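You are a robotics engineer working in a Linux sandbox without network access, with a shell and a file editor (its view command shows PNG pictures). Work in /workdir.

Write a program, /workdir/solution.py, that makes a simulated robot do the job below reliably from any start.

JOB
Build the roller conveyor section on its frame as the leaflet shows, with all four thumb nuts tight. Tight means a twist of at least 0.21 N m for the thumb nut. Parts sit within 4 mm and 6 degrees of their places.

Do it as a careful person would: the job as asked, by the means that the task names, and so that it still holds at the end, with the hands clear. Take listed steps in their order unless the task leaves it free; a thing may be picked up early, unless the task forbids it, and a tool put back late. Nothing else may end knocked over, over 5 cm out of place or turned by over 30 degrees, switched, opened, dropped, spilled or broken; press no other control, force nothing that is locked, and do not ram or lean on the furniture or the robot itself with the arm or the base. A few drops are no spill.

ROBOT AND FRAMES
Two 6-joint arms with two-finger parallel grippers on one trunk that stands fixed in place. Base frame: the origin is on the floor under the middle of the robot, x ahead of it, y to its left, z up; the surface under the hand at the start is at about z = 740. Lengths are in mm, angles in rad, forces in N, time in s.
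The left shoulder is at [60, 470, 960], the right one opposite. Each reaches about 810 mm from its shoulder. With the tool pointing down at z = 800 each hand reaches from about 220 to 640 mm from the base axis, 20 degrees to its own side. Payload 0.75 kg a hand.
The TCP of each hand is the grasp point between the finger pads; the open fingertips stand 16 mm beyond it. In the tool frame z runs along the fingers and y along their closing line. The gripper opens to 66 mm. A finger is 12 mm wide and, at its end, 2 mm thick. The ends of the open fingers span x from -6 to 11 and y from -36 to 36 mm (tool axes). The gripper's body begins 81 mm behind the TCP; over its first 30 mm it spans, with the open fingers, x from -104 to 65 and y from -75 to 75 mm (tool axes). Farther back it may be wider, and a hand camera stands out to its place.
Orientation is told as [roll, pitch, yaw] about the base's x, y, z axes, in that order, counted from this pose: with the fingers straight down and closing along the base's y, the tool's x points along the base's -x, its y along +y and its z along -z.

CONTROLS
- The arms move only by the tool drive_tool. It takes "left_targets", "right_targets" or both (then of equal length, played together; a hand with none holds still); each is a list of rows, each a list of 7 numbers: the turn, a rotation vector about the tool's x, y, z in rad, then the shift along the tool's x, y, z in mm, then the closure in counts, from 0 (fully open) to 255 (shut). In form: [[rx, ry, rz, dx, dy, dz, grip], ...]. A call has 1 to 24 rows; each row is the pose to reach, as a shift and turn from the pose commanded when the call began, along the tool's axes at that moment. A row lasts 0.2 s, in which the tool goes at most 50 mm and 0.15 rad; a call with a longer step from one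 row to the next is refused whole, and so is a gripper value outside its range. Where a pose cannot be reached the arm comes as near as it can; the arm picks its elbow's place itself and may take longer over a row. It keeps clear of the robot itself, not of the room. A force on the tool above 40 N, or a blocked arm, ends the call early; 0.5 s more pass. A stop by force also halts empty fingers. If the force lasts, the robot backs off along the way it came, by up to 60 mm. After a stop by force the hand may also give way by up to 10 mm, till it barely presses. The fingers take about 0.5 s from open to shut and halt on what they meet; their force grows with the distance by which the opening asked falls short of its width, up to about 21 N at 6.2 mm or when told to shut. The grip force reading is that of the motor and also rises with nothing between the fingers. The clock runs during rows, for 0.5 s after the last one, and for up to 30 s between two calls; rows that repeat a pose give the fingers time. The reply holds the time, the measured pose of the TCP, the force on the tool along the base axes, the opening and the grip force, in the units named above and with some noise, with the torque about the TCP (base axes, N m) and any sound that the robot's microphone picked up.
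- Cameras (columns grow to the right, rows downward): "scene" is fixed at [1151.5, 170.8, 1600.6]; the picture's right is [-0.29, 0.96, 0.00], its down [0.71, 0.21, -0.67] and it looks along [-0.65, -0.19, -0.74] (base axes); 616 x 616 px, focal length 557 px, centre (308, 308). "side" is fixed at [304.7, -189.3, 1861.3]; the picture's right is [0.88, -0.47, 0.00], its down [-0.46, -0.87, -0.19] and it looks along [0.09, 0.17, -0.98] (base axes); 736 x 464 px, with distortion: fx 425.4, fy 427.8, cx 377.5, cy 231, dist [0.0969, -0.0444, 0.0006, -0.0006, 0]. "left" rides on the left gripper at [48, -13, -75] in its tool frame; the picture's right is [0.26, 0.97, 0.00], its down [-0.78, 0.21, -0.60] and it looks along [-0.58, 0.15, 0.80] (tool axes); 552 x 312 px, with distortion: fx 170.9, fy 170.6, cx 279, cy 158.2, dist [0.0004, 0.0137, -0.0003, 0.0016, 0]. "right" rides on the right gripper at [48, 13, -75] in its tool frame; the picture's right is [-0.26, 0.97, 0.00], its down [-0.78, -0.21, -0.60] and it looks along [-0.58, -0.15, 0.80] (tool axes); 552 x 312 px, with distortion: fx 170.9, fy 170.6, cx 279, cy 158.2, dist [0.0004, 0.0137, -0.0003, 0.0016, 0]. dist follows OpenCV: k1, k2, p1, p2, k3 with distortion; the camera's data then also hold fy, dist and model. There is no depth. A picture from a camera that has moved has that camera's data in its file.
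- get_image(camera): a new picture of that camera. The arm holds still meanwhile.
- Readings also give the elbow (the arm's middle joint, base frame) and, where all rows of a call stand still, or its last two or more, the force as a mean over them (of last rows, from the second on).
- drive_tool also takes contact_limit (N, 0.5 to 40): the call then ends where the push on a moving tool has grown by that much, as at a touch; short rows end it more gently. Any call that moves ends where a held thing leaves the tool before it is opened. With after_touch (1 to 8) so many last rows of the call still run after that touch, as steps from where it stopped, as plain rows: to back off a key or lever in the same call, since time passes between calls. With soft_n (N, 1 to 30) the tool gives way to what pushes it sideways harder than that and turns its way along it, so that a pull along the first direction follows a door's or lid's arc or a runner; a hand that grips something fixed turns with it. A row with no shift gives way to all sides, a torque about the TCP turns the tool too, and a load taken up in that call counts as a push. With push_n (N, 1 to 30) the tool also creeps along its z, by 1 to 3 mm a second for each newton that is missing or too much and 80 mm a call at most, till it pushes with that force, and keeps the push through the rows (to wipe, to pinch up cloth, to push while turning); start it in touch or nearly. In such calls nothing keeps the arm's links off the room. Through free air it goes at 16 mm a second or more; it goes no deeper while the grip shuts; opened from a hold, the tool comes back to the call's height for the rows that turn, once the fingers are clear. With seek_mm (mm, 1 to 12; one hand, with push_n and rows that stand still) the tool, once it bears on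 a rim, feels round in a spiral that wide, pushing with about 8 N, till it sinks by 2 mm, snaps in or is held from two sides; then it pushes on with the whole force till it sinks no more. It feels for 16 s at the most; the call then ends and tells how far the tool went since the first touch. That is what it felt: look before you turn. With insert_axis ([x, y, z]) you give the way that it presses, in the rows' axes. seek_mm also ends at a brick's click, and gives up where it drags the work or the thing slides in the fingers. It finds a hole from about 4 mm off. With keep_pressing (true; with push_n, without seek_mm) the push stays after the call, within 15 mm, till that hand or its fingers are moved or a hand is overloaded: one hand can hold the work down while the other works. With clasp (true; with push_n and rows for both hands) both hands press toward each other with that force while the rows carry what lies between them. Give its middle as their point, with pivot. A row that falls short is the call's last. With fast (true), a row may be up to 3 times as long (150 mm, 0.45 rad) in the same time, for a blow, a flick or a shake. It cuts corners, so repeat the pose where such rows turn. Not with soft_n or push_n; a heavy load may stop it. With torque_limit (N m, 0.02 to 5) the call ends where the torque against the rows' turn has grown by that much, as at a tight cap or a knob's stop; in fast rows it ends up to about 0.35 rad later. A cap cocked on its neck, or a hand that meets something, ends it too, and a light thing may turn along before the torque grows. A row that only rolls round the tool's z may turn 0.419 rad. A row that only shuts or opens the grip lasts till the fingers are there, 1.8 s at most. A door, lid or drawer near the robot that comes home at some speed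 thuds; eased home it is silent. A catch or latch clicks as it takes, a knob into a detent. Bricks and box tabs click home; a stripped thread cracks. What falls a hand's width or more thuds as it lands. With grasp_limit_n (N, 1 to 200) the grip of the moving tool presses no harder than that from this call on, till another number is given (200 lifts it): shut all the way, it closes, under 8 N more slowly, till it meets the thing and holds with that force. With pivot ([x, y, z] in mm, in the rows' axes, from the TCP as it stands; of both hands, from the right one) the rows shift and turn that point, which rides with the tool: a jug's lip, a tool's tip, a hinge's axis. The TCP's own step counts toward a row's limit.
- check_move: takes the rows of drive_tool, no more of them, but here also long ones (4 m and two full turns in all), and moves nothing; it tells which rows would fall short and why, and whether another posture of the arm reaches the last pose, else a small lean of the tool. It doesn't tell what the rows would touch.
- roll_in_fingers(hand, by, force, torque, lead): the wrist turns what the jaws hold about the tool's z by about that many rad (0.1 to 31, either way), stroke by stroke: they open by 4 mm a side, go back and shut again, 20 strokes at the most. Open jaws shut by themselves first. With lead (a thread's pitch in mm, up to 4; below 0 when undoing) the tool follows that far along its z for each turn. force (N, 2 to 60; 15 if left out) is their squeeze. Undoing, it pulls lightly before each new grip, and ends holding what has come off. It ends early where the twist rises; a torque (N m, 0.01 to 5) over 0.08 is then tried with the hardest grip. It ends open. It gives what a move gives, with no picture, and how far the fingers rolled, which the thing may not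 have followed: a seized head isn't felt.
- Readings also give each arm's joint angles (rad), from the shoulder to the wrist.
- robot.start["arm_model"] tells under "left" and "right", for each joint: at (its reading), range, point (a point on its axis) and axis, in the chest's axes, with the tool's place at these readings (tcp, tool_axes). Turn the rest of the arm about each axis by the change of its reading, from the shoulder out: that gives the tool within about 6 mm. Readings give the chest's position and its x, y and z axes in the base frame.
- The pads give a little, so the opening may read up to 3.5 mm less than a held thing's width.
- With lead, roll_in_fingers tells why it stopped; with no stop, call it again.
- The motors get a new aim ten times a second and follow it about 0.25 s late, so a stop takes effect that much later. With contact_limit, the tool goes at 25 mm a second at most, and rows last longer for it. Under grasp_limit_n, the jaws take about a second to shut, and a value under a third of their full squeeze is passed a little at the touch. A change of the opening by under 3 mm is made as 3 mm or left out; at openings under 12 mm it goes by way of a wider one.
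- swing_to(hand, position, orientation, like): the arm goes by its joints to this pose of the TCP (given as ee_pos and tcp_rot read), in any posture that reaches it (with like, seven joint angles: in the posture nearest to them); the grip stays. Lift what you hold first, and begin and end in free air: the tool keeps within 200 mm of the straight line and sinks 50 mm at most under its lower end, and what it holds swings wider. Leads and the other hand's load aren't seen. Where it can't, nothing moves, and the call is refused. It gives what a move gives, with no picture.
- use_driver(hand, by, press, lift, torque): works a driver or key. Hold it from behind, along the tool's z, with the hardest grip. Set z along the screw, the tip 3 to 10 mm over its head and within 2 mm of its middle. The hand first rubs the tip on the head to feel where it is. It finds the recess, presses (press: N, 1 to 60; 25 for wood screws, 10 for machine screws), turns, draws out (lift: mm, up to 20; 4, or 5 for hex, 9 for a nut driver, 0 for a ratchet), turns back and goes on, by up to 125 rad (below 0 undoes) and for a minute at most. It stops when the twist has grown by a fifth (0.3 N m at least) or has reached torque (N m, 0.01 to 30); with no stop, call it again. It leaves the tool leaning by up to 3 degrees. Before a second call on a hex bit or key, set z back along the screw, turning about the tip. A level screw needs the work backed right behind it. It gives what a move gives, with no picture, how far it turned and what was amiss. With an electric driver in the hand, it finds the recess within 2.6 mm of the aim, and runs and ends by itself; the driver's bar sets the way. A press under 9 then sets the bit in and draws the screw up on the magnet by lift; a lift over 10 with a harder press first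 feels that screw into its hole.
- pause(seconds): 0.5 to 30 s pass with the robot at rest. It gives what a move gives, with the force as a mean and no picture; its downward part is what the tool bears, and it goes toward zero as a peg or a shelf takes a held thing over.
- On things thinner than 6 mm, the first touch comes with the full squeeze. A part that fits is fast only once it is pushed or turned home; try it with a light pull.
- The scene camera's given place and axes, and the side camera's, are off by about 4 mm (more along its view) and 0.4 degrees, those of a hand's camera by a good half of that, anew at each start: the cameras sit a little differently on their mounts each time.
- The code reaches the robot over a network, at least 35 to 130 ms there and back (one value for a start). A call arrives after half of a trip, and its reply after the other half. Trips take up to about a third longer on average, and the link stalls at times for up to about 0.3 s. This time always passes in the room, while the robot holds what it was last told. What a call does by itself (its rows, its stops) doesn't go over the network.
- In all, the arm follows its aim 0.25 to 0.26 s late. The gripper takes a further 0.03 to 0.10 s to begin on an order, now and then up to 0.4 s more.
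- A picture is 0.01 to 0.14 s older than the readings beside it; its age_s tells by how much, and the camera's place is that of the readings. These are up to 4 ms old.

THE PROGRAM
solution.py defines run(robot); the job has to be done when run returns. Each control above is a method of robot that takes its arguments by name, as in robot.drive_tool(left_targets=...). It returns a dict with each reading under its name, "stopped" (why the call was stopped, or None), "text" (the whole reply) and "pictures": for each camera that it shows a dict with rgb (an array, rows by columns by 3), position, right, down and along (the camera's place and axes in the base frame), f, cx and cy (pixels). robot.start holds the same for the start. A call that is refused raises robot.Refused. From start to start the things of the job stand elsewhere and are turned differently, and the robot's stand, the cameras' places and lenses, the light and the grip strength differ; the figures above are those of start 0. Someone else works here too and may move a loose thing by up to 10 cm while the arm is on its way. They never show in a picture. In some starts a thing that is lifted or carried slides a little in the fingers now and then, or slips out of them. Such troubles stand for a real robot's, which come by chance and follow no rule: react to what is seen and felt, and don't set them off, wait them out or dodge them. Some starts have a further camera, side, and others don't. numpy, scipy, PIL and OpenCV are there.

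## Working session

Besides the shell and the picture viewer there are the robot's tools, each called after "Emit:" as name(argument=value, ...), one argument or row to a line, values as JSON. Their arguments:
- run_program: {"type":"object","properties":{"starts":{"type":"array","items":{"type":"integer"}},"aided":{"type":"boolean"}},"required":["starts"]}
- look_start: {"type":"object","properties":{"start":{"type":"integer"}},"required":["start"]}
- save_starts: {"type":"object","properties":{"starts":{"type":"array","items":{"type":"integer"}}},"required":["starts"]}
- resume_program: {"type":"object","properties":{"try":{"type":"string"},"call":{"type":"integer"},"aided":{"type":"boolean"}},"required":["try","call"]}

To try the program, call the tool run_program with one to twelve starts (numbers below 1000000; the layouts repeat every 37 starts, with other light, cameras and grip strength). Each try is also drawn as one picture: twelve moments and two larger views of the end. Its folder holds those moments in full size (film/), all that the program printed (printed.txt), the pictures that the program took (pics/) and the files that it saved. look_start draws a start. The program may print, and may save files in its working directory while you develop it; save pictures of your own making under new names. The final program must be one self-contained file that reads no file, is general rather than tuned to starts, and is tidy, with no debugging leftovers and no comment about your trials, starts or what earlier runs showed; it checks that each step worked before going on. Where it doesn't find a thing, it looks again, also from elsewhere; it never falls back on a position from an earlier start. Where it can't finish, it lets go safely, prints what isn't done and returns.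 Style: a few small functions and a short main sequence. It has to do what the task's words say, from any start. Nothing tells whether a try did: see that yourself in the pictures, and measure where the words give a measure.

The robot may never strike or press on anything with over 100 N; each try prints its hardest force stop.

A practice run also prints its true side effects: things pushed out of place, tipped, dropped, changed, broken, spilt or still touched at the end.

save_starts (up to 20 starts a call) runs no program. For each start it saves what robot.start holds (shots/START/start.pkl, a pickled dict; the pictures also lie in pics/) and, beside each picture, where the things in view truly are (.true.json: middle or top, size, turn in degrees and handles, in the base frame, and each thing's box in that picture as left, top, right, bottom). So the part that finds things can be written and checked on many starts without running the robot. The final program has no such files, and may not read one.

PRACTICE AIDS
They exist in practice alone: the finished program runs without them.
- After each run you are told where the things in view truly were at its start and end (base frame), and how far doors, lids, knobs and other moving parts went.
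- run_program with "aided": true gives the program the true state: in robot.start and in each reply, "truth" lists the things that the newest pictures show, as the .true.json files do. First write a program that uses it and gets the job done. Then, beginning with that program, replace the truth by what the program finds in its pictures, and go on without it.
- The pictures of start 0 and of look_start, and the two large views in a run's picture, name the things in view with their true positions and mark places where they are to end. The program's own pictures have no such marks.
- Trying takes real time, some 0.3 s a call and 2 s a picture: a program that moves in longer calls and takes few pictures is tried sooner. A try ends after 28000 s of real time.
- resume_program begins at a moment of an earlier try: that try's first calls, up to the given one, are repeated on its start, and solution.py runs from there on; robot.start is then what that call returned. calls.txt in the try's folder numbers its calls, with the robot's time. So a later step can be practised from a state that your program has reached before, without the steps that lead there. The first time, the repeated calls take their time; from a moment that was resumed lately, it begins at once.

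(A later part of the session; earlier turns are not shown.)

```bash
cd /workdir && ls -la . src && cat build.sh && cat src/a_geom.py src/b_arm.py
```

```text
.:
total 3736
drwxr-xr-x  9 agent agent    4096 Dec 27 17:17 .
drwxr-xr-x 22 root  root     4096 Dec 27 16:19 ..
drwxr-xr-x  2 agent agent    4096 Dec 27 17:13 __pycache__
-rwxr-xr-x  1 agent agent      54 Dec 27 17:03 build.sh
-rw-r--r--  1 agent agent 3219263 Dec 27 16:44 cal1.pkl
-rw-r--r--  1 agent agent     852 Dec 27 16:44 cal1.py
-rw-r--r--  1 agent agent    1626 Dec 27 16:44 cal2.py
-rw-r--r--  1 agent agent  262869 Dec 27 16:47 cal3.pkl
-rw-r--r--  1 agent agent     390 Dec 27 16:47 cal3.py
-rw-r--r--  1 agent agent    2232 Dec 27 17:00 cal4.py
-rw-r--r--  1 agent agent    3789 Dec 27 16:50 cal5.pkl
-rw-r--r--  1 agent agent    2976 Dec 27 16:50 cal5.py
-rw-r--r--  1 agent agent   36725 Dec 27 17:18 conv.py
-rw-r--r--  1 agent agent     216 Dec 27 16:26 crop.py
-rw-r--r--  1 agent agent    1077 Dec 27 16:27 dev.py
-rw-r--r--  1 agent agent    1372 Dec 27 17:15 dt.py
-rw-r--r--  1 agent agent  153372 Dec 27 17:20 dt2.pkl
-rw-r--r--  1 agent agent    1303 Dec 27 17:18 dt2.py
-rw-r--r--  1 agent agent     498 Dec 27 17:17 dt3.py
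-rw-r--r--  1 agent agent    3703 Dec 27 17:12 exp1.py
-rw-r--r--  1 agent agent    1593 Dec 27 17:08 exp2.py
-rw-r--r--  1 agent agent    1214 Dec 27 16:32 explore.py
-rw-r--r--  1 agent agent    1743 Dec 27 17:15 ff.py
-rw-r--r--  1 agent agent      53 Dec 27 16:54 fing.py
-rw-r--r--  1 agent agent    1204 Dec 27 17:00 fr.py
-rw-r--r--  1 agent agent     299 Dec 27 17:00 grav.py
-rw-r--r--  1 agent agent    2196 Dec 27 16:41 kin.py
-rw-r--r--  1 agent agent     719 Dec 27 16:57 lay.py
-rw-r--r--  1 agent agent     610 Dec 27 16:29 mont.py
-rw-r--r--  1 agent agent     990 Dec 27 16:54 ortho.py
drwxr-xr-x  2 agent agent    4096 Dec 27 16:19 pics
drwxr-xr-x 24 agent agent    4096 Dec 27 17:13 runs
drwxr-xr-x 42 agent agent    4096 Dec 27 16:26 shots
-rw-r--r--  1 agent agent      62 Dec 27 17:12 solution.py
drwxr-xr-x  2 agent agent    4096 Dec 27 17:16 src
drwxr-xr-x  3 agent agent    4096 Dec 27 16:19 start0
-rw-r--r--  1 agent agent     939 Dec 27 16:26 tab.py
-rw-r--r--  1 agent agent    7087 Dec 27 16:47 trk.py
drwxr-xr-x  2 agent agent    4096 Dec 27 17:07 v

src:
total 56
drwxr-xr-x 2 agent agent  4096 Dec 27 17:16 .
drwxr-xr-x 9 agent agent  4096 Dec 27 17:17 ..
-rw-r--r-- 1 agent agent  2006 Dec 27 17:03 a_geom.py
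-rw-r--r-- 1 agent agent  9269 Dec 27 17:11 b_arm.py
-rw-r--r-- 1 agent agent  6231 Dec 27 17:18 c_view.py
-rw-r--r-- 1 agent agent 12413 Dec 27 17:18 d_things.py
-rw-r--r-- 1 agent agent  4070 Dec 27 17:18 e_find.py
-rw-r--r-- 1 agent agent  2736 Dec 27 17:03 f_calib.py
#!/bin/bash
cd /workdir; cat src/[a-y]_*.py > conv.py
"""Builds the roller conveyor section that the leaflet shows."""
import itertools

import cv2
import numpy as np
from scipy.spatial.transform import Rotation

TABLE = 740.0
DOWN = np.diag([-1.0, 1.0, -1.0, 1.0])      # fingers straight down, closing along y


class Trouble(Exception):
    """A step did not go as planned."""


# ---------------------------------------------------------------- poses

def at(x=0.0, y=0.0, z=0.0):
    pose = np.eye(4)
    pose[:3, 3] = x, y, z
    return pose


def turn(axis, angle):
    i, j = (axis + 1) % 3, (axis + 2) % 3
    pose = np.eye(4)
    pose[i, i] = pose[j, j] = np.cos(angle)
    pose[j, i] = np.sin(angle)
    pose[i, j] = -pose[j, i]
    return pose


def flat(x, y, yaw, z=TABLE):
    return at(x, y, z) @ turn(2, yaw)


def yaw_of(pose):
    return np.arctan2(pose[1, 0], pose[0, 0])


def inverse(pose):
    result = np.eye(4)
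    result[:3, :3] = pose[:3, :3].T
    result[:3, 3] = -pose[:3, :3].T @ pose[:3, 3]
    return result


def apply(pose, points):
    return np.asarray(points) @ pose[:3, :3].T + pose[:3, 3]


def from_step(step):
    """The pose of a step, given as a rotation vector and a shift."""
    pose = at(*step[3:])
    pose[:3, :3] = cv2.Rodrigues(np.array(step[:3], float))[0]
    return pose


def step_between(first, second):
    pose = inverse(first) @ second
    return np.r_[Rotation.from_matrix(pose[:3, :3]).as_rotvec(), pose[:3, 3]]


def twists_in(pose, twists):
    """Small motions given in the base frame, as steps of that pose."""
    rotation, origin = pose[:3, :3], pose[:3, 3]
    return np.c_[twists[:, :3] @ rotation, (twists[:, 3:] + np.cross(twists[:, :3], origin)) @ rotation]


def twists_of(pose):
    """The six small motions about and along the axes of a pose, in the base frame."""
    return twists_in(inverse(pose), np.eye(6))


def wrapped(angle, period=2 * np.pi):
    return (angle + period / 2) % period - period / 2


def grid(*axes):
    return np.array(list(itertools.product(*axes)), float)


# ---------------------------------------------------------------- arms

LINKS = [(0, 0, 0), (0, 0, 0), (59.55, 0, 300), (0, 0, 300), (0, 0, 0), (0, 0, 0)]
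JOINT_AXES = [2, 1, 1, 2, 1, 2]
HAND_LENGTH = 199.7
JOINT_LOW = np.array([-2.9, -1.7, 0.36, -2.9, 0.2, -3.0])
JOINT_HIGH = np.array([2.9, 1.205, 3.0, 2.9, 2.15, 3.0])
# Spread of an arm's unknown errors: joint zeros, sag, camera mount, shoulder mount.
ERROR_SPREAD = np.repeat([0.02, 0.05, 0.01, 0.004, 2.5, 0.005, 5.0], 3)
SAGGING = [1, 2, 4]
OPEN = 66.0


class Arm:
    """One arm. Poses are true ones: its calibrated errors and joint friction are allowed for."""

    def __init__(self, robot, name):
        self.robot, self.name = robot, name
        self.side = 1 if name == 'left' else -1
        self.shoulder = at(60, 470 * self.side, 960)
        self.signs = np.array([-self.side, 1, 1, -self.side, 1, -self.side])
        self.errors = np.zeros(len(ERROR_SPREAD))
        self.way = np.ones(6)
        self.extra_lag = np.zeros((2, 6))
        self.opening = OPEN
        self.held = None
        self.read(robot.start)
        self.commanded = self.chain(self.joints)[-1]
        self.mount = inverse(self.commanded) @ camera_pose(robot.start['pictures'][name])

    def chain(self, joints):
        """Ideal poses of the six joints and of the tool."""
        poses = [self.shoulder]
        for link, axis, angle in zip(LINKS, JOINT_AXES, joints * self.signs):
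            poses.append(poses[-1] @ at(*link) @ turn(axis, angle))
        return poses[1:] + [poses[-1] @ at(z=HAND_LENGTH)]

    def joint_twists(self, chain):
        return np.array([sign * np.r_[pose[:3, axis], np.cross(pose[:3, 3], pose[:3, axis])]
                         for pose, axis, sign in zip(chain, JOINT_AXES, self.signs)])

    @staticmethod
    def load(joints):
        """Rough share of the arm's weight that the three pitching joints bear."""
        _, lift, elbow, roll, wrist, _ = joints
        sine, cosine = np.sin(lift + elbow), np.cos(lift + elbow)
        hand = sine * np.cos(wrist) + cosine * np.cos(roll) * np.sin(wrist)
        forearm = 0.975 * sine + 0.175 * hand
        return np.array([0.131 * np.cos(lift) + 0.66 * np.sin(lift) + 0.4 * forearm, forearm,
                         cosine * np.sin(wrist) + sine * np.cos(roll) * np.cos(wrist)])

    def bend(self, joints):
        offsets = self.errors[:6].copy()
        offsets[SAGGING] += self.errors[6:9] * self.load(joints)
        return offsets

    def base(self):
        return self.shoulder @ from_step(self.errors[15:]) @ inverse(self.shoulder)

    @property
    def pose(self):
        return self.base() @ self.chain(self.joints + self.bend(self.joints))[-1]

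    def eye(self, tool):
        return tool @ self.mount @ from_step(self.errors[9:15])

    def camera(self, joints):
        """The camera's pose at these readings, and how it moves with each of the arm's errors."""
        chain = [self.base() @ pose for pose in self.chain(joints + self.bend(joints))]
        camera, turns = self.eye(chain[-1]), self.joint_twists(chain)
        return camera, np.vstack([turns, turns[SAGGING] * self.load(joints)[:, None],
                                  twists_of(camera), twists_of(self.shoulder)])

    def solve(self, pose):
        """Joint readings that put the tool at a pose; None if it is out of reach."""
        local = inverse(self.base() @ self.shoulder) @ pose
        x, y, z = local[:3, 3] - HAND_LENGTH * local[:3, 2]
        upper, lower, crook = np.hypot(59.55, 300), 300, np.arctan2(59.55, 300)
        cosine = (x * x + y * y + z * z - upper ** 2 - lower ** 2) / (2 * upper * lower)
        if abs(cosine) > 1:
            return None
        swing, fold = np.arctan2(y, x), np.arccos(cosine)
        lift = np.arctan2(np.hypot(x, y), z) - np.arctan2(lower * np.sin(fold), upper + lower * cosine)
        wrist = (turn(2, swing) @ turn(1, lift + fold)).T @ local
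        joints = self.signs * [swing, lift - crook, fold + crook, np.arctan2(wrist[1, 2], wrist[0, 2]),
                               np.arccos(np.clip(wrist[2, 2], -1, 1)), np.arctan2(wrist[2, 1], -wrist[2, 0])]
        joints = joints - self.bend(joints - self.errors[:6])
        return joints if (joints > JOINT_LOW).all() and (joints < JOINT_HIGH).all() else None

    def read(self, reply):
        """Takes in a reply. The tool's position is read more finely than the joints, so both count."""
        joints = np.delete(np.array(reply[self.name + '_joint angles'], float), 2)
        chain = self.chain(joints)
        told = at(*reply[self.name + '_ee_pos'])
        told[:3, :3] = Rotation.from_euler('xyz', reply[self.name + '_tcp_rot']).as_matrix()
        weight = np.repeat([0.5, 0.01], 3)
        slope = twists_in(chain[-1], self.joint_twists(chain)) * weight
        miss = step_between(chain[-1], told @ DOWN) * weight
        self.joints = joints + np.linalg.solve(slope @ slope.T + np.eye(6), slope @ miss)
        self.width = reply[self.name + '_gripper_width']

    def lag(self, joints):
        """How far each joint comes to rest from its aim when it has last moved in self.way."""
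        shoulder = self.load(joints)[0]
        rising = [-3.4, -4.5 + 10 * shoulder, -3.5, -4.2, -4.8, -5.3]
        falling = [3.4, 13 + 40 * shoulder, 14, 3.8, 4.6, 5.3]
        return np.where(self.way > 0, *(np.array([rising, falling]) / 1000 + self.extra_lag))

    def aims(self, path):
        """The poses to command so that the joints follow a path."""
        aims, last = [], self.joints
        for joints in path:
            moves = abs(joints - last) > 5e-4
            self.way = np.where(moves, np.sign(joints - last), self.way)
            last = np.where(moves, joints, last)
            aims.append(self.chain(joints - self.lag(joints))[-1])
        return aims

    def rows(self, aims):
        closure = float(np.clip(255 * (1 - self.opening / OPEN), 0, 255))
        rows = [[*map(float, step_between(self.commanded, aim)), closure] for aim in aims]
        self.commanded = aims[-1]
        return rows

    def play(self, aims, **options):
        """Commands the poses, in rows short enough to be taken."""
        steps = []
        for first, second in zip([self.commanded] + aims, aims):
            step = step_between(first, second)
            count = int(max(np.linalg.norm(step[:3]) / 0.14, np.linalg.norm(step[3:]) / 48)) + 1
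            steps += [first @ from_step(step * (k + 1) / count) for k in range(count)]
        for first in range(0, len(steps), 24):
            rows = self.rows(steps[first:first + 24])
            reply = self.robot.drive_tool(**{self.name + '_targets': rows}, **options)
            self.read(reply)
            if reply['stopped']:
                self.lose_aim()
                raise Trouble(f"the {self.name} arm was stopped: {reply['stopped']}")

    def lose_aim(self):
        self.commanded = self.chain(self.joints)[-1]

    def follow(self, path, learn=True):
        """Moves along a joint path; in free air the miss at its end tells the friction."""
        aims = self.aims(path)
        self.play(aims + aims[-1:])
        if learn:
            miss = np.clip(self.joints - path[-1], -0.01, 0.01)
            self.extra_lag[(self.way < 0).astype(int), range(6)] += 0.35 * miss
            self.extra_lag = np.clip(self.extra_lag, -0.02, 0.02)

    def reach(self, pose):
        joints = self.solve(pose)
        if joints is None:
            raise Trouble(f'the {self.name} arm cannot reach {pose[:3, 3].round()}')
        return joints

    def line(self, pose, stride=20.0):
        """The joint path that takes the tool straight to a pose."""
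        start, end = self.pose, self.reach(pose)
        step = step_between(start, pose)
        count = int(max(np.linalg.norm(step[3:]), 250 * np.linalg.norm(step[:3])) / stride) + 1
        path = [self.solve(start @ from_step(step * k / count)) for k in range(1, count)]
        return [joints for joints in path if joints is not None] + [end]

    def move(self, pose, stride=20.0, learn=True):
        self.follow(self.line(pose, stride), learn)

    def swing(self, pose):
        """Goes to a pose by the joints, through free air."""
        change = self.reach(pose) - self.joints
        count = int(max(abs(change) / [0.07, 0.07, 0.07, 0.11, 0.11, 0.13])) + 1
        self.follow([self.joints + change * (k + 1) / count for k in range(count)])

    def settle(self, pose, within=0.6):
        """Corrects until the tool is at the pose; a turn counts by what it does 100 mm away."""
        for _ in range(8):
            miss = step_between(self.pose, pose)
            if max(100 * np.linalg.norm(miss[:3]), np.linalg.norm(miss[3:])) < within:
                break
            self.follow([self.reach(pose)])

    def set_fingers(self, opening):
        self.opening = opening
        self.play([self.commanded] * 3)

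    def park(self):
        """Swings the hand out of the way, which also fixes the commanded pose anew."""
        aim = at(300, 480 * self.side, 1030) @ DOWN
        self.read(self.robot.swing_to(hand=self.name, position=aim[:3, 3].tolist(), orientation=[0, 0, 0],
                                      like=[0, -0.37, 0, 2.07, 0, 1.45, 0]))
        self.commanded = aim
```

```bash
cd /workdir && cat src/c_view.py src/d_things.py
```

```text
# ---------------------------------------------------------------- pictures and edge fitting

def camera_pose(picture):
    left, _, right = np.linalg.svd(np.array([picture['right'], picture['down'], picture['along']]).T)
    pose = at(*picture['position'])
    pose[:3, :3] = left @ right
    return pose


def sample(image, pixels):
    pixels = pixels.astype(np.float32)
    return cv2.remap(image, pixels[..., 0], pixels[..., 1], cv2.INTER_LINEAR, borderMode=cv2.BORDER_REPLICATE)


class View:
    """A picture with its camera; `usable` leaves out the border and the hand's own fingers."""

    def __init__(self, picture, pose):
        self.pose = pose
        self.rgb = picture['rgb'].astype(np.float32)
        self.light = 255 * (self.rgb / 255) ** 1.8
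        self.focal = np.array([picture['f'], picture.get('fy', picture['f'])])
        self.centre = np.array([picture['cx'], picture['cy']]) - 0.5
        self.lens = picture.get('dist', np.zeros(5))
        self.usable = np.pad(np.ones(np.subtract(self.rgb.shape[:2], 8), np.float32), 4)

    def pixels(self, points):
        """Where points, given in the camera's axes, show in the picture."""
        k1, k2, p1, p2, k3 = self.lens
        depth = np.maximum(points[..., 2], 1e-3)
        x, y = points[..., 0] / depth, points[..., 1] / depth
        r2 = np.minimum(x * x + y * y, 5)
        gain = 1 + r2 * (k1 + r2 * (k2 + r2 * k3))
        return np.stack([x * gain + 2 * p1 * x * y + p2 * (r2 + 2 * x * x),
                         y * gain + p1 * (r2 + 2 * y * y) + 2 * p2 * x * y], -1) * self.focal + self.centre

    def project(self, points):
        return self.pixels(apply(inverse(self.pose), points))

    def sees(self, pixels):
        return sample(self.usable, pixels.reshape(1, -1, 2) if pixels.ndim < 3 else pixels).reshape(pixels.shape[:-1]) > 0.99

    def outline(self, pose, edges):
        """Pixels and normals of the edge points of a thing at a pose in the camera's axes, and which are in view."""
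        points = apply(pose, edges[:, :3])
        pixels = self.pixels(points)
        along = self.pixels(points + 0.5 * edges[:, 3:] @ pose[:3, :3].T) - pixels
        length = np.linalg.norm(along, axis=1) + 1e-9
        seen = self.sees(pixels) & (length * points[:, 2] > 0.12 * self.focal[0])
        return pixels, along[:, ::-1] * [-1, 1] / length[:, None], seen

    def nearest_edges(self, pixels, normals, reach):
        """Offset along each normal to the likeliest edge, and that edge's contrast."""
        offsets = np.arange(-reach - 1, reach + 1.01, 0.5)
        line = pixels[:, None] + offsets[None, :, None] * normals[:, None]
        along = (normals[:, ::-1] * [1, -1])[:, None]
        profile = sum(sample(self.light, line + k * along) for k in (-0.8, 0, 0.8)) / 3
        slope = np.linalg.norm(profile[:, 2:] - profile[:, :-2], axis=2)
        inner, offsets = slope[:, 1:-1], offsets[2:-2]
        peaks = (inner >= slope[:, :-2]) & (inner > slope[:, 2:]) & (inner > 0.35 * slope.max(1, keepdims=True))
        score = np.minimum(inner, 40) * peaks * np.exp(-0.5 * (offsets / (0.6 * reach)) ** 2)
        best = score.argmax(1)
        before, peak, after = (slope[range(len(best)), best + k] for k in range(3))
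        shift = 0.25 * (before - after) / np.minimum(before - 2 * peak + after, -1e-6)
        return offsets[best] + shift, peak * (score.max(1) > 0)

    def best_match(self, poses, edges, blur):
        """Of many poses in the camera's axes, the one at which the edges run as those in the picture do."""
        image = cv2.GaussianBlur(self.light, (0, 0), 0.7 * blur)
        gx, gy = cv2.Sobel(image, -1, 1, 0) / 8, cv2.Sobel(image, -1, 0, 1) / 8
        field = np.dstack([(gx * gx - gy * gy).sum(2), (2 * gx * gy).sum(2)])
        field *= (self.usable / ((gx * gx + gy * gy).sum(2) + 150))[..., None]
        field, scores = cv2.GaussianBlur(field, (0, 0), blur), []
        edges = edges[::len(edges) // 150 + 1]
        for batch in np.array_split(poses, len(poses) // 2000 + 1):
            turns = batch[:, :3, :3].transpose(0, 2, 1)
            points = edges[:, :3] @ turns + batch[:, None, :3, 3]
            pixels = self.pixels(points)
            dx, dy = np.moveaxis(self.pixels(points + edges[:, 3:] @ turns) - pixels, -1, 0)
            doubled = np.stack([dy * dy - dx * dx, -2 * dx * dy], -1) / (dx * dx + dy * dy + 1e-9)[..., None]
            scores.append((sample(field, pixels) * doubled).sum(2).mean(1))
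        return poses[np.concatenate(scores).argmax()]

    def fit(self, pose, edges_at, spread, reaches=(5, 4, 3, 2.5, 2, 2)):
        """Fits a thing's pose in the camera's axes to the edges in the picture.

        edges_at(pose) gives the thing's unhidden edge points, spread how far each of its six motions may
        go. Returns the pose, its information matrix, and the share and number of edge points that match.
        """
        start, prior = pose, np.diag(np.array(spread, float) ** -2)
        nudges = [from_step(step) for step in np.diag(np.repeat([1e-4, 1e-2], 3))]
        for reach in reaches:
            edges = edges_at(pose)
            pixels, normals, seen = self.outline(pose, edges) if len(edges) else ([], [], [])
            if sum(seen) < 10:
                return start, prior, 0.0, 0
            points, pixels, normals = edges[seen, :3], pixels[seen], normals[seen]
            offsets, contrast = self.nearest_edges(pixels, normals, reach)
            slopes = np.array([((self.pixels(apply(pose @ nudge, points)) - pixels) * normals).sum(1)
                               for nudge in nudges]).T / np.repeat([1e-4, 1e-2], 3)
            trust, step, gone = 4 * np.clip(contrast / 25, 0, 1) * (contrast > 7), np.zeros(6), step_between(start, pose)
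            for _ in range(6):
                weights = trust / (1 + ((offsets - slopes @ step) * 5 / reach) ** 2) ** 2
                information = slopes.T @ (weights[:, None] * slopes) + prior
                step = np.linalg.solve(information, slopes.T @ (weights * offsets) - prior @ gone)
            pose = pose @ from_step(step)
        matches = (abs(offsets - slopes @ step) < 0.8) & (contrast > 7)
        return pose, information, matches.mean(), int(matches.sum())


# ---------------------------------------------------------------- the things and their shapes

# The frame's own axes: x across it and away from the robot, y towards slot 1, z up from the table.
RAIL_TOP, RAIL_END, RAIL_INSIDE, RAIL_OUTSIDE = 46.0, 170.0, 72.0, 105.0
SLOTS = 135.0 - 50 * np.arange(6)
STUD_X, STUD_Y, STUD_TOP = 89.0, 110.0, 74.0
CHANNEL = -150.0
CROSS_MEMBERS = [(138, 166), (-4, 24), (-166, -138)]


def segment(start, end, count):
    """Edge points along a line, each with the edge's direction."""
    start, span = np.array(start, float), np.subtract(end, start, dtype=float)
    shares = (np.arange(count)[:, None] + 0.5) / count
    return np.c_[start + shares * span, np.tile(span / np.linalg.norm(span), (count, 1))]


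def circle(centre, axis, radius, count):
    angles = np.arange(count) * 2 * np.pi / count
    u, v = np.eye(3)[(axis + 1) % 3], np.eye(3)[(axis + 2) % 3]
    cosine, sine = np.cos(angles)[:, None], np.sin(angles)[:, None]
    return np.c_[centre + radius * (cosine * u + sine * v), cosine * v - sine * u]


def flanks(start, end, radius, eye, count):
    """The two lines that bound a cylinder as seen from the eye."""
    line = segment(start, end, count)
    axis, to_eye = line[0, 3:], eye - np.array(start)
    to_eye = to_eye - axis * (to_eye @ axis)
    distance = max(np.linalg.norm(to_eye), radius + 1)
    lean, to_eye = radius / distance, to_eye / distance
    return np.vstack([line + np.r_[radius * (lean * to_eye + k * np.sqrt(1 - lean ** 2) * np.cross(axis, to_eye)), 0, 0, 0]
                      for k in (-1, 1)])


def box(xs, ys, zs):
    return np.sort(np.array([xs, ys, zs], float)).T


class Thing:
    """A rigid thing: its pose, the boxes that fill it, and the edges that it shows."""
    boxes = np.zeros((0, 2, 3))

    def __init__(self, pose):
        self.pose = pose

    @property
    def place(self):
        return self.pose[:3, 3]

    def hides(self, points, eye, inset=0.15):
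        """Which points, in the thing's own axes, it hides from the eye."""
        sight = (eye - points)[:, None] + 1e-9
        first = (self.boxes[:, 0] + inset - points[:, None]) / sight
        second = (self.boxes[:, 1] - inset - points[:, None]) / sight
        enter, leave = np.minimum(first, second).max(2), np.maximum(first, second).min(2)
        return ((enter < leave) & (leave > 0) & (enter < 1)).any(1)

    def distance(self, points):
        """How far points in the base frame are from the thing."""
        local = apply(inverse(self.pose), points)[:, None]
        beyond = np.maximum(self.boxes[:, 0] - local, local - self.boxes[:, 1])
        return (np.linalg.norm(np.maximum(beyond, 0), axis=2) + np.minimum(beyond.max(2), 0)).min(1)

    def edges_in(self, view, others):
        """The function that gives the edges left in sight when the thing has a pose in the camera's axes."""
        def edges_at(pose):
            edges = self.edges(inverse(pose)[:3, 3])
            for other in others:
                if other is not self and len(edges):
                    to_other = inverse(other.pose) @ view.pose
                    edges = edges[~other.hides(apply(to_other @ pose, edges[:, :3]), to_other[:3, 3], -1)]
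            return edges
        return edges_at


def frame_shape():
    edges, boxes = [], []
    top, wall, under = RAIL_TOP, 84.2, 32.7
    lands = np.r_[RAIL_END, np.c_[SLOTS + 6.4, SLOTS - 6.4].ravel(), -RAIL_END]
    for s in (-1, 1):
        inside, outside = s * RAIL_INSIDE, s * RAIL_OUTSIDE
        edges += [segment([outside, -RAIL_END, z], [outside, RAIL_END, z], n) for z, n in ((top, 60), (under, 40))]
        edges += [segment([inside, a, 2], [inside, b, 2], 11) for a, b in ((-130, -10), (30, 130))]
        edges += [segment([inside + s, y, top], [s * wall - s, y, top], 3) for y in lands[1:-1]]
        edges += [segment([s * wall, y - 4, top], [s * wall, y + 4, top], 2) for y in SLOTS]
        for a, b in zip(lands[::2], lands[1::2]):
            edges.append(segment([inside, a - 2, top], [inside, max(b, -136) + 2, top], 7 if b > CHANNEL else 2))
            boxes.append(box([inside, s * wall + s], [a, b], [2, top]))
        boxes += [box([inside, s * wall], [-RAIL_END, RAIL_END], [2, 34]),
                  box([s * wall, outside], [-RAIL_END, RAIL_END], [under, top])]
        for k in (-1, 1):
            y = k * RAIL_END
            edges += [segment([inside + s, y, top], [outside - s, y, top], 10),
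                      segment([inside, y, 6], [inside, y, top - 2], 8),
                      segment([outside, y, under + 1], [outside, y, top - 1], 3)]
            boxes += [box([s * 64.6, inside], [CHANNEL + k * 5.5, CHANNEL + k * 8], [5, top]),
                      box(s * STUD_X + np.array([-2.8, 2.8]), k * STUD_Y + np.array([-2.8, 2.8]), [top, STUD_TOP])]
    for a, b in CROSS_MEMBERS:
        edges += [segment([-62, y, 4.9], [62, y, 4.9], 24) for y in (a, b)]
        boxes.append(box([-RAIL_INSIDE, RAIL_INSIDE], [a, b], [2, 4.9]))
    return np.vstack(edges), np.array(boxes)


class Frame(Thing):
    straight_edges, boxes = frame_shape()

    def edges(self, eye):
        studs = [flanks([x, y, RAIL_TOP + 3], [x, y, STUD_TOP - 3], 3.9, eye, 8)
                 for x, y in grid([-STUD_X, STUD_X], [-STUD_Y, STUD_Y])]
        edges = np.vstack([self.straight_edges] + studs)
        return edges[~self.hides(edges[:, :3], eye)]


def box_edges(size, gap):
    """The twelve edges of a box, left off within `gap` of its corners."""
    edges = []
    for axis, (a, b) in itertools.product(range(3), grid([-0.5, 0.5], [-0.5, 0.5])):
        if size[axis] > 2 * gap:
            middle = np.roll([0, a, b], axis) * size
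            span = np.eye(3)[axis] * (size[axis] / 2 - gap)
            edges.append(segment(middle - span, middle + span, int(np.sqrt(size[axis]) * 2)))
    return np.vstack(edges)


def contrast(first, second):
    return (first - second) / (first + second + 20)


def is_table(r, g, b):
    return contrast(b, r) > 0.25


def is_steel(r, g, b):
    return (abs(contrast(r, b)) < 0.2) & (abs(contrast(r, g)) < 0.1) & (g > 70)


def is_brass(r, g, b):
    return (contrast(r, b) > 0.1) & (r > 85)


class Part(Thing):
    """A part to be fitted. It has its origin in its middle, and the fingers close along its y axis."""
    size = None
    spins = [np.eye(4), turn(2, np.pi)]       # turns that leave it looking the same

    def __init__(self, pose):
        super().__init__(pose)
        self.boxes = np.array([[-self.size / 2, self.size / 2]])

    @classmethod
    def footprint(cls, x, y):
        """Weights for a map of its colour, seen from above: plus on the part, minus beside it and past its ends."""
        (length, width), x, y = cls.size[:2] / 2, abs(x), abs(y)
        inside = (x < length - 3) & (y < cls.core)
        beside = (x < length) & (abs(y - width - 10) < 4)
        beyond = (abs(x - length - 7) < 4) & (y < cls.core)
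        return inside / inside.sum() - 0.5 * beside / beside.sum() - 0.25 * beyond / beyond.sum()


class Roller(Part):
    size = np.array([138.0, 30, 30])
    rest, heights, core = 21.0, [21], 9
    spins = [spin @ turn(0, roll) for spin in Part.spins for roll in np.radians(np.arange(-30, 31, 3))]

    def edges(self, eye):
        edges = [flanks([-62, 0, 0], [62, 0, 0], 15, eye, 20)]
        for s in (-1, 1):
            rim = circle([s * 66.5, 0, 0], 0, 15, 28)
            pin = np.vstack([flanks([s * 72, 0, 0], [s * 80, 0, 0], 3.1, eye, 5), circle([s * 81, 0, 0], 0, 3.1, 8)])
            if s * eye[0] < 69:
                share = (s * 69 - pin[:, :1]) / (eye[0] - pin[:, :1])
                pin = pin[np.linalg.norm(pin[:, 1:3] + share * (eye[1:] - pin[:, 1:3]), axis=1) > 16]
            edges += [rim[rim[:, 1:3] @ eye[1:] > 15 ** 2], pin]
        return np.vstack(edges)

    def marks(self, eye):
        facing = np.r_[0, eye[1:]] / np.linalg.norm(eye[1:])
        pins = grid([x for x in (-79, -77, -75, 75, 77, 79) if np.sign(x) * eye[0] > 69 - 0.4 * eye @ facing], [0], [0])
        return [(segment([-55, 0, 0], [55, 0, 0], 23)[:, :3] + 15 * facing, self.colour), (pins.reshape(-1, 3) + 3 * facing, is_steel)]

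    def distance(self, points):
        local = apply(inverse(self.pose), points)
        beyond = np.c_[abs(local[:, 0]) - 69, np.hypot(local[:, 1], local[:, 2]) - 15]
        return np.linalg.norm(np.maximum(beyond, 0), axis=1) + np.minimum(beyond.max(1), 0)


class SteelRoller(Roller):
    name = 'steel roller'
    colour = staticmethod(is_steel)


class BrakeRoller(Roller):
    name = 'brake roller'

    @staticmethod
    def colour(r, g, b):
        return (contrast(r, g) > 0.3) & (contrast(g, b) < 0.2)


class EndStop(Part):
    name = 'end stop'
    size = np.array([141.0, 6, 88])
    rest, heights, core = 49.0, [35, 60, 86], 2.5
    outline = box_edges(size, 8)

    @staticmethod
    def colour(r, g, b):
        return (contrast(r, g) > 0.1) & (contrast(r, b) > 0.3) & (g > 1.25 * b)

    def edges(self, eye):
        edges = self.outline[self.outline[:, 2] > -30]
        return edges[~self.hides(edges[:, :3], eye)]

    def marks(self, eye):
        return [(grid(np.linspace(-60, 60, 9), [3 * np.sign(eye[1])], [5, 20, 35]), self.colour)]


class Bar(Part):
    name = 'guide bar'
    size = np.array([300.0, 30, 16])
    rest, heights, core = 8.0, [3, 14], 11
    outline = np.vstack([box_edges(size, 2)] + [circle([x, 0, 8], 2, 5, 16) for x in (-STUD_Y, STUD_Y)])

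    @staticmethod
    def colour(r, g, b):
        return (contrast(g, b) > 0.12) & (contrast(r, g) < 0.18) & (g > 60)

    def edges(self, eye):
        return self.outline[~self.hides(self.outline[:, :3], eye)]

    def marks(self, eye):
        return [(grid(np.linspace(-140, 140, 15), [-9, 9], [8]), self.colour)]


class Nut(Part):
    name = 'thumb nut'
    size = np.array([30.0, 30, 17])
    rest, heights = 8.5, [16]
    spins = [turn(2, yaw) for yaw in np.arange(24) * np.pi / 12]

    @staticmethod
    def colour(r, g, b):
        return (abs(contrast(r, b)) < 0.25) & (g < 125)

    @classmethod
    def footprint(cls, x, y):
        inside, around = abs(np.hypot(x, y) - 11) < 2, abs(np.hypot(x, y) - 22) < 3
        return inside / inside.sum() - 0.75 * around / around.sum()

    def edges(self, eye):
        return np.vstack([circle([0, 0, 7.5], 2, 7, 32), circle([0, 0, 7.5], 2, 4, 16), circle([0, 0, 7], 2, 14.4, 24)])

    def marks(self, eye):
        return [(circle([0, 0, 8], 2, 10.5, 12)[:, :3], self.colour), (circle([0, 0, 7.5], 2, 5.5, 12)[:, :3], is_brass)]

    def distance(self, points):
        local = apply(inverse(self.pose), points)
        beyond = np.c_[abs(local[:, 2]) - 8.5, np.hypot(local[:, 0], local[:, 1]) - 15]
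        return np.linalg.norm(np.maximum(beyond, 0), axis=1) + np.minimum(beyond.max(1), 0)


# A finger's cross-sections: z, least and greatest x, and its inner and outer face beyond half the opening.
FINGER = np.array([[-70, -32, 20.5, 6, 26], [-64, -30, 22, 6, 25], [-56, -27, 27.5, 5.5, 25], [-48, -24, 28.5, 5, 25],
                   [-38, -20, 21.5, 4, 22.5], [-20, -13, 15.5, 2.8, 16.5], [0, -6, 12, 1.5, 8], [16, -1.3, 8, 0.2, 2]])


def finger_section(z, opening):
    low, high, inner, outer = (np.interp(z, FINGER[:, 0], column) for column in FINGER.T[1:])
    return grid([low, high], [opening / 2 + inner, opening / 2 + outer], [z])


def hand_points(opening, side):
    """Points on the outside of a hand, in the tool's axes."""
    finger = np.vstack([finger_section(z, opening) for z in (16, 12, 8, 4, 0, -4, -8, -13, -19, -26, -35, -45, -55, -65)])
    finger = np.vstack([finger, (finger[1::4] + finger[3::4]) / 2])
    body = [grid([-33, 22], np.linspace(-75, 75, 11), [-70, -110]), grid([37, 60], np.array([-25, 0]) * side, [-63, -88]),
            grid([-104, -80, -56], [-35, 0, 35], [-81]), grid([-104, 50], [-45, 0, 45], [-130, -170])]
    return np.vstack([finger, finger * [1, -1, 1]] + body)


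def mask_fingers(view, tool, opening):
    levels, mask = FINGER[:, 0], np.zeros(view.usable.shape, np.uint8)
    for upper, lower, s in ((a, b, s) for a, b in zip(levels, levels[1:]) for s in (-1, 1)):
        corners = np.vstack([finger_section(z, opening) for z in (upper, lower)]) * [1, s, 1]
        cv2.fillConvexPoly(mask, cv2.convexHull(view.project(apply(tool, corners)).clip(-9999, 9999).astype(np.int32)), 1)
    view.usable *= cv2.dilate(mask, np.ones((9, 9))) == 0
```

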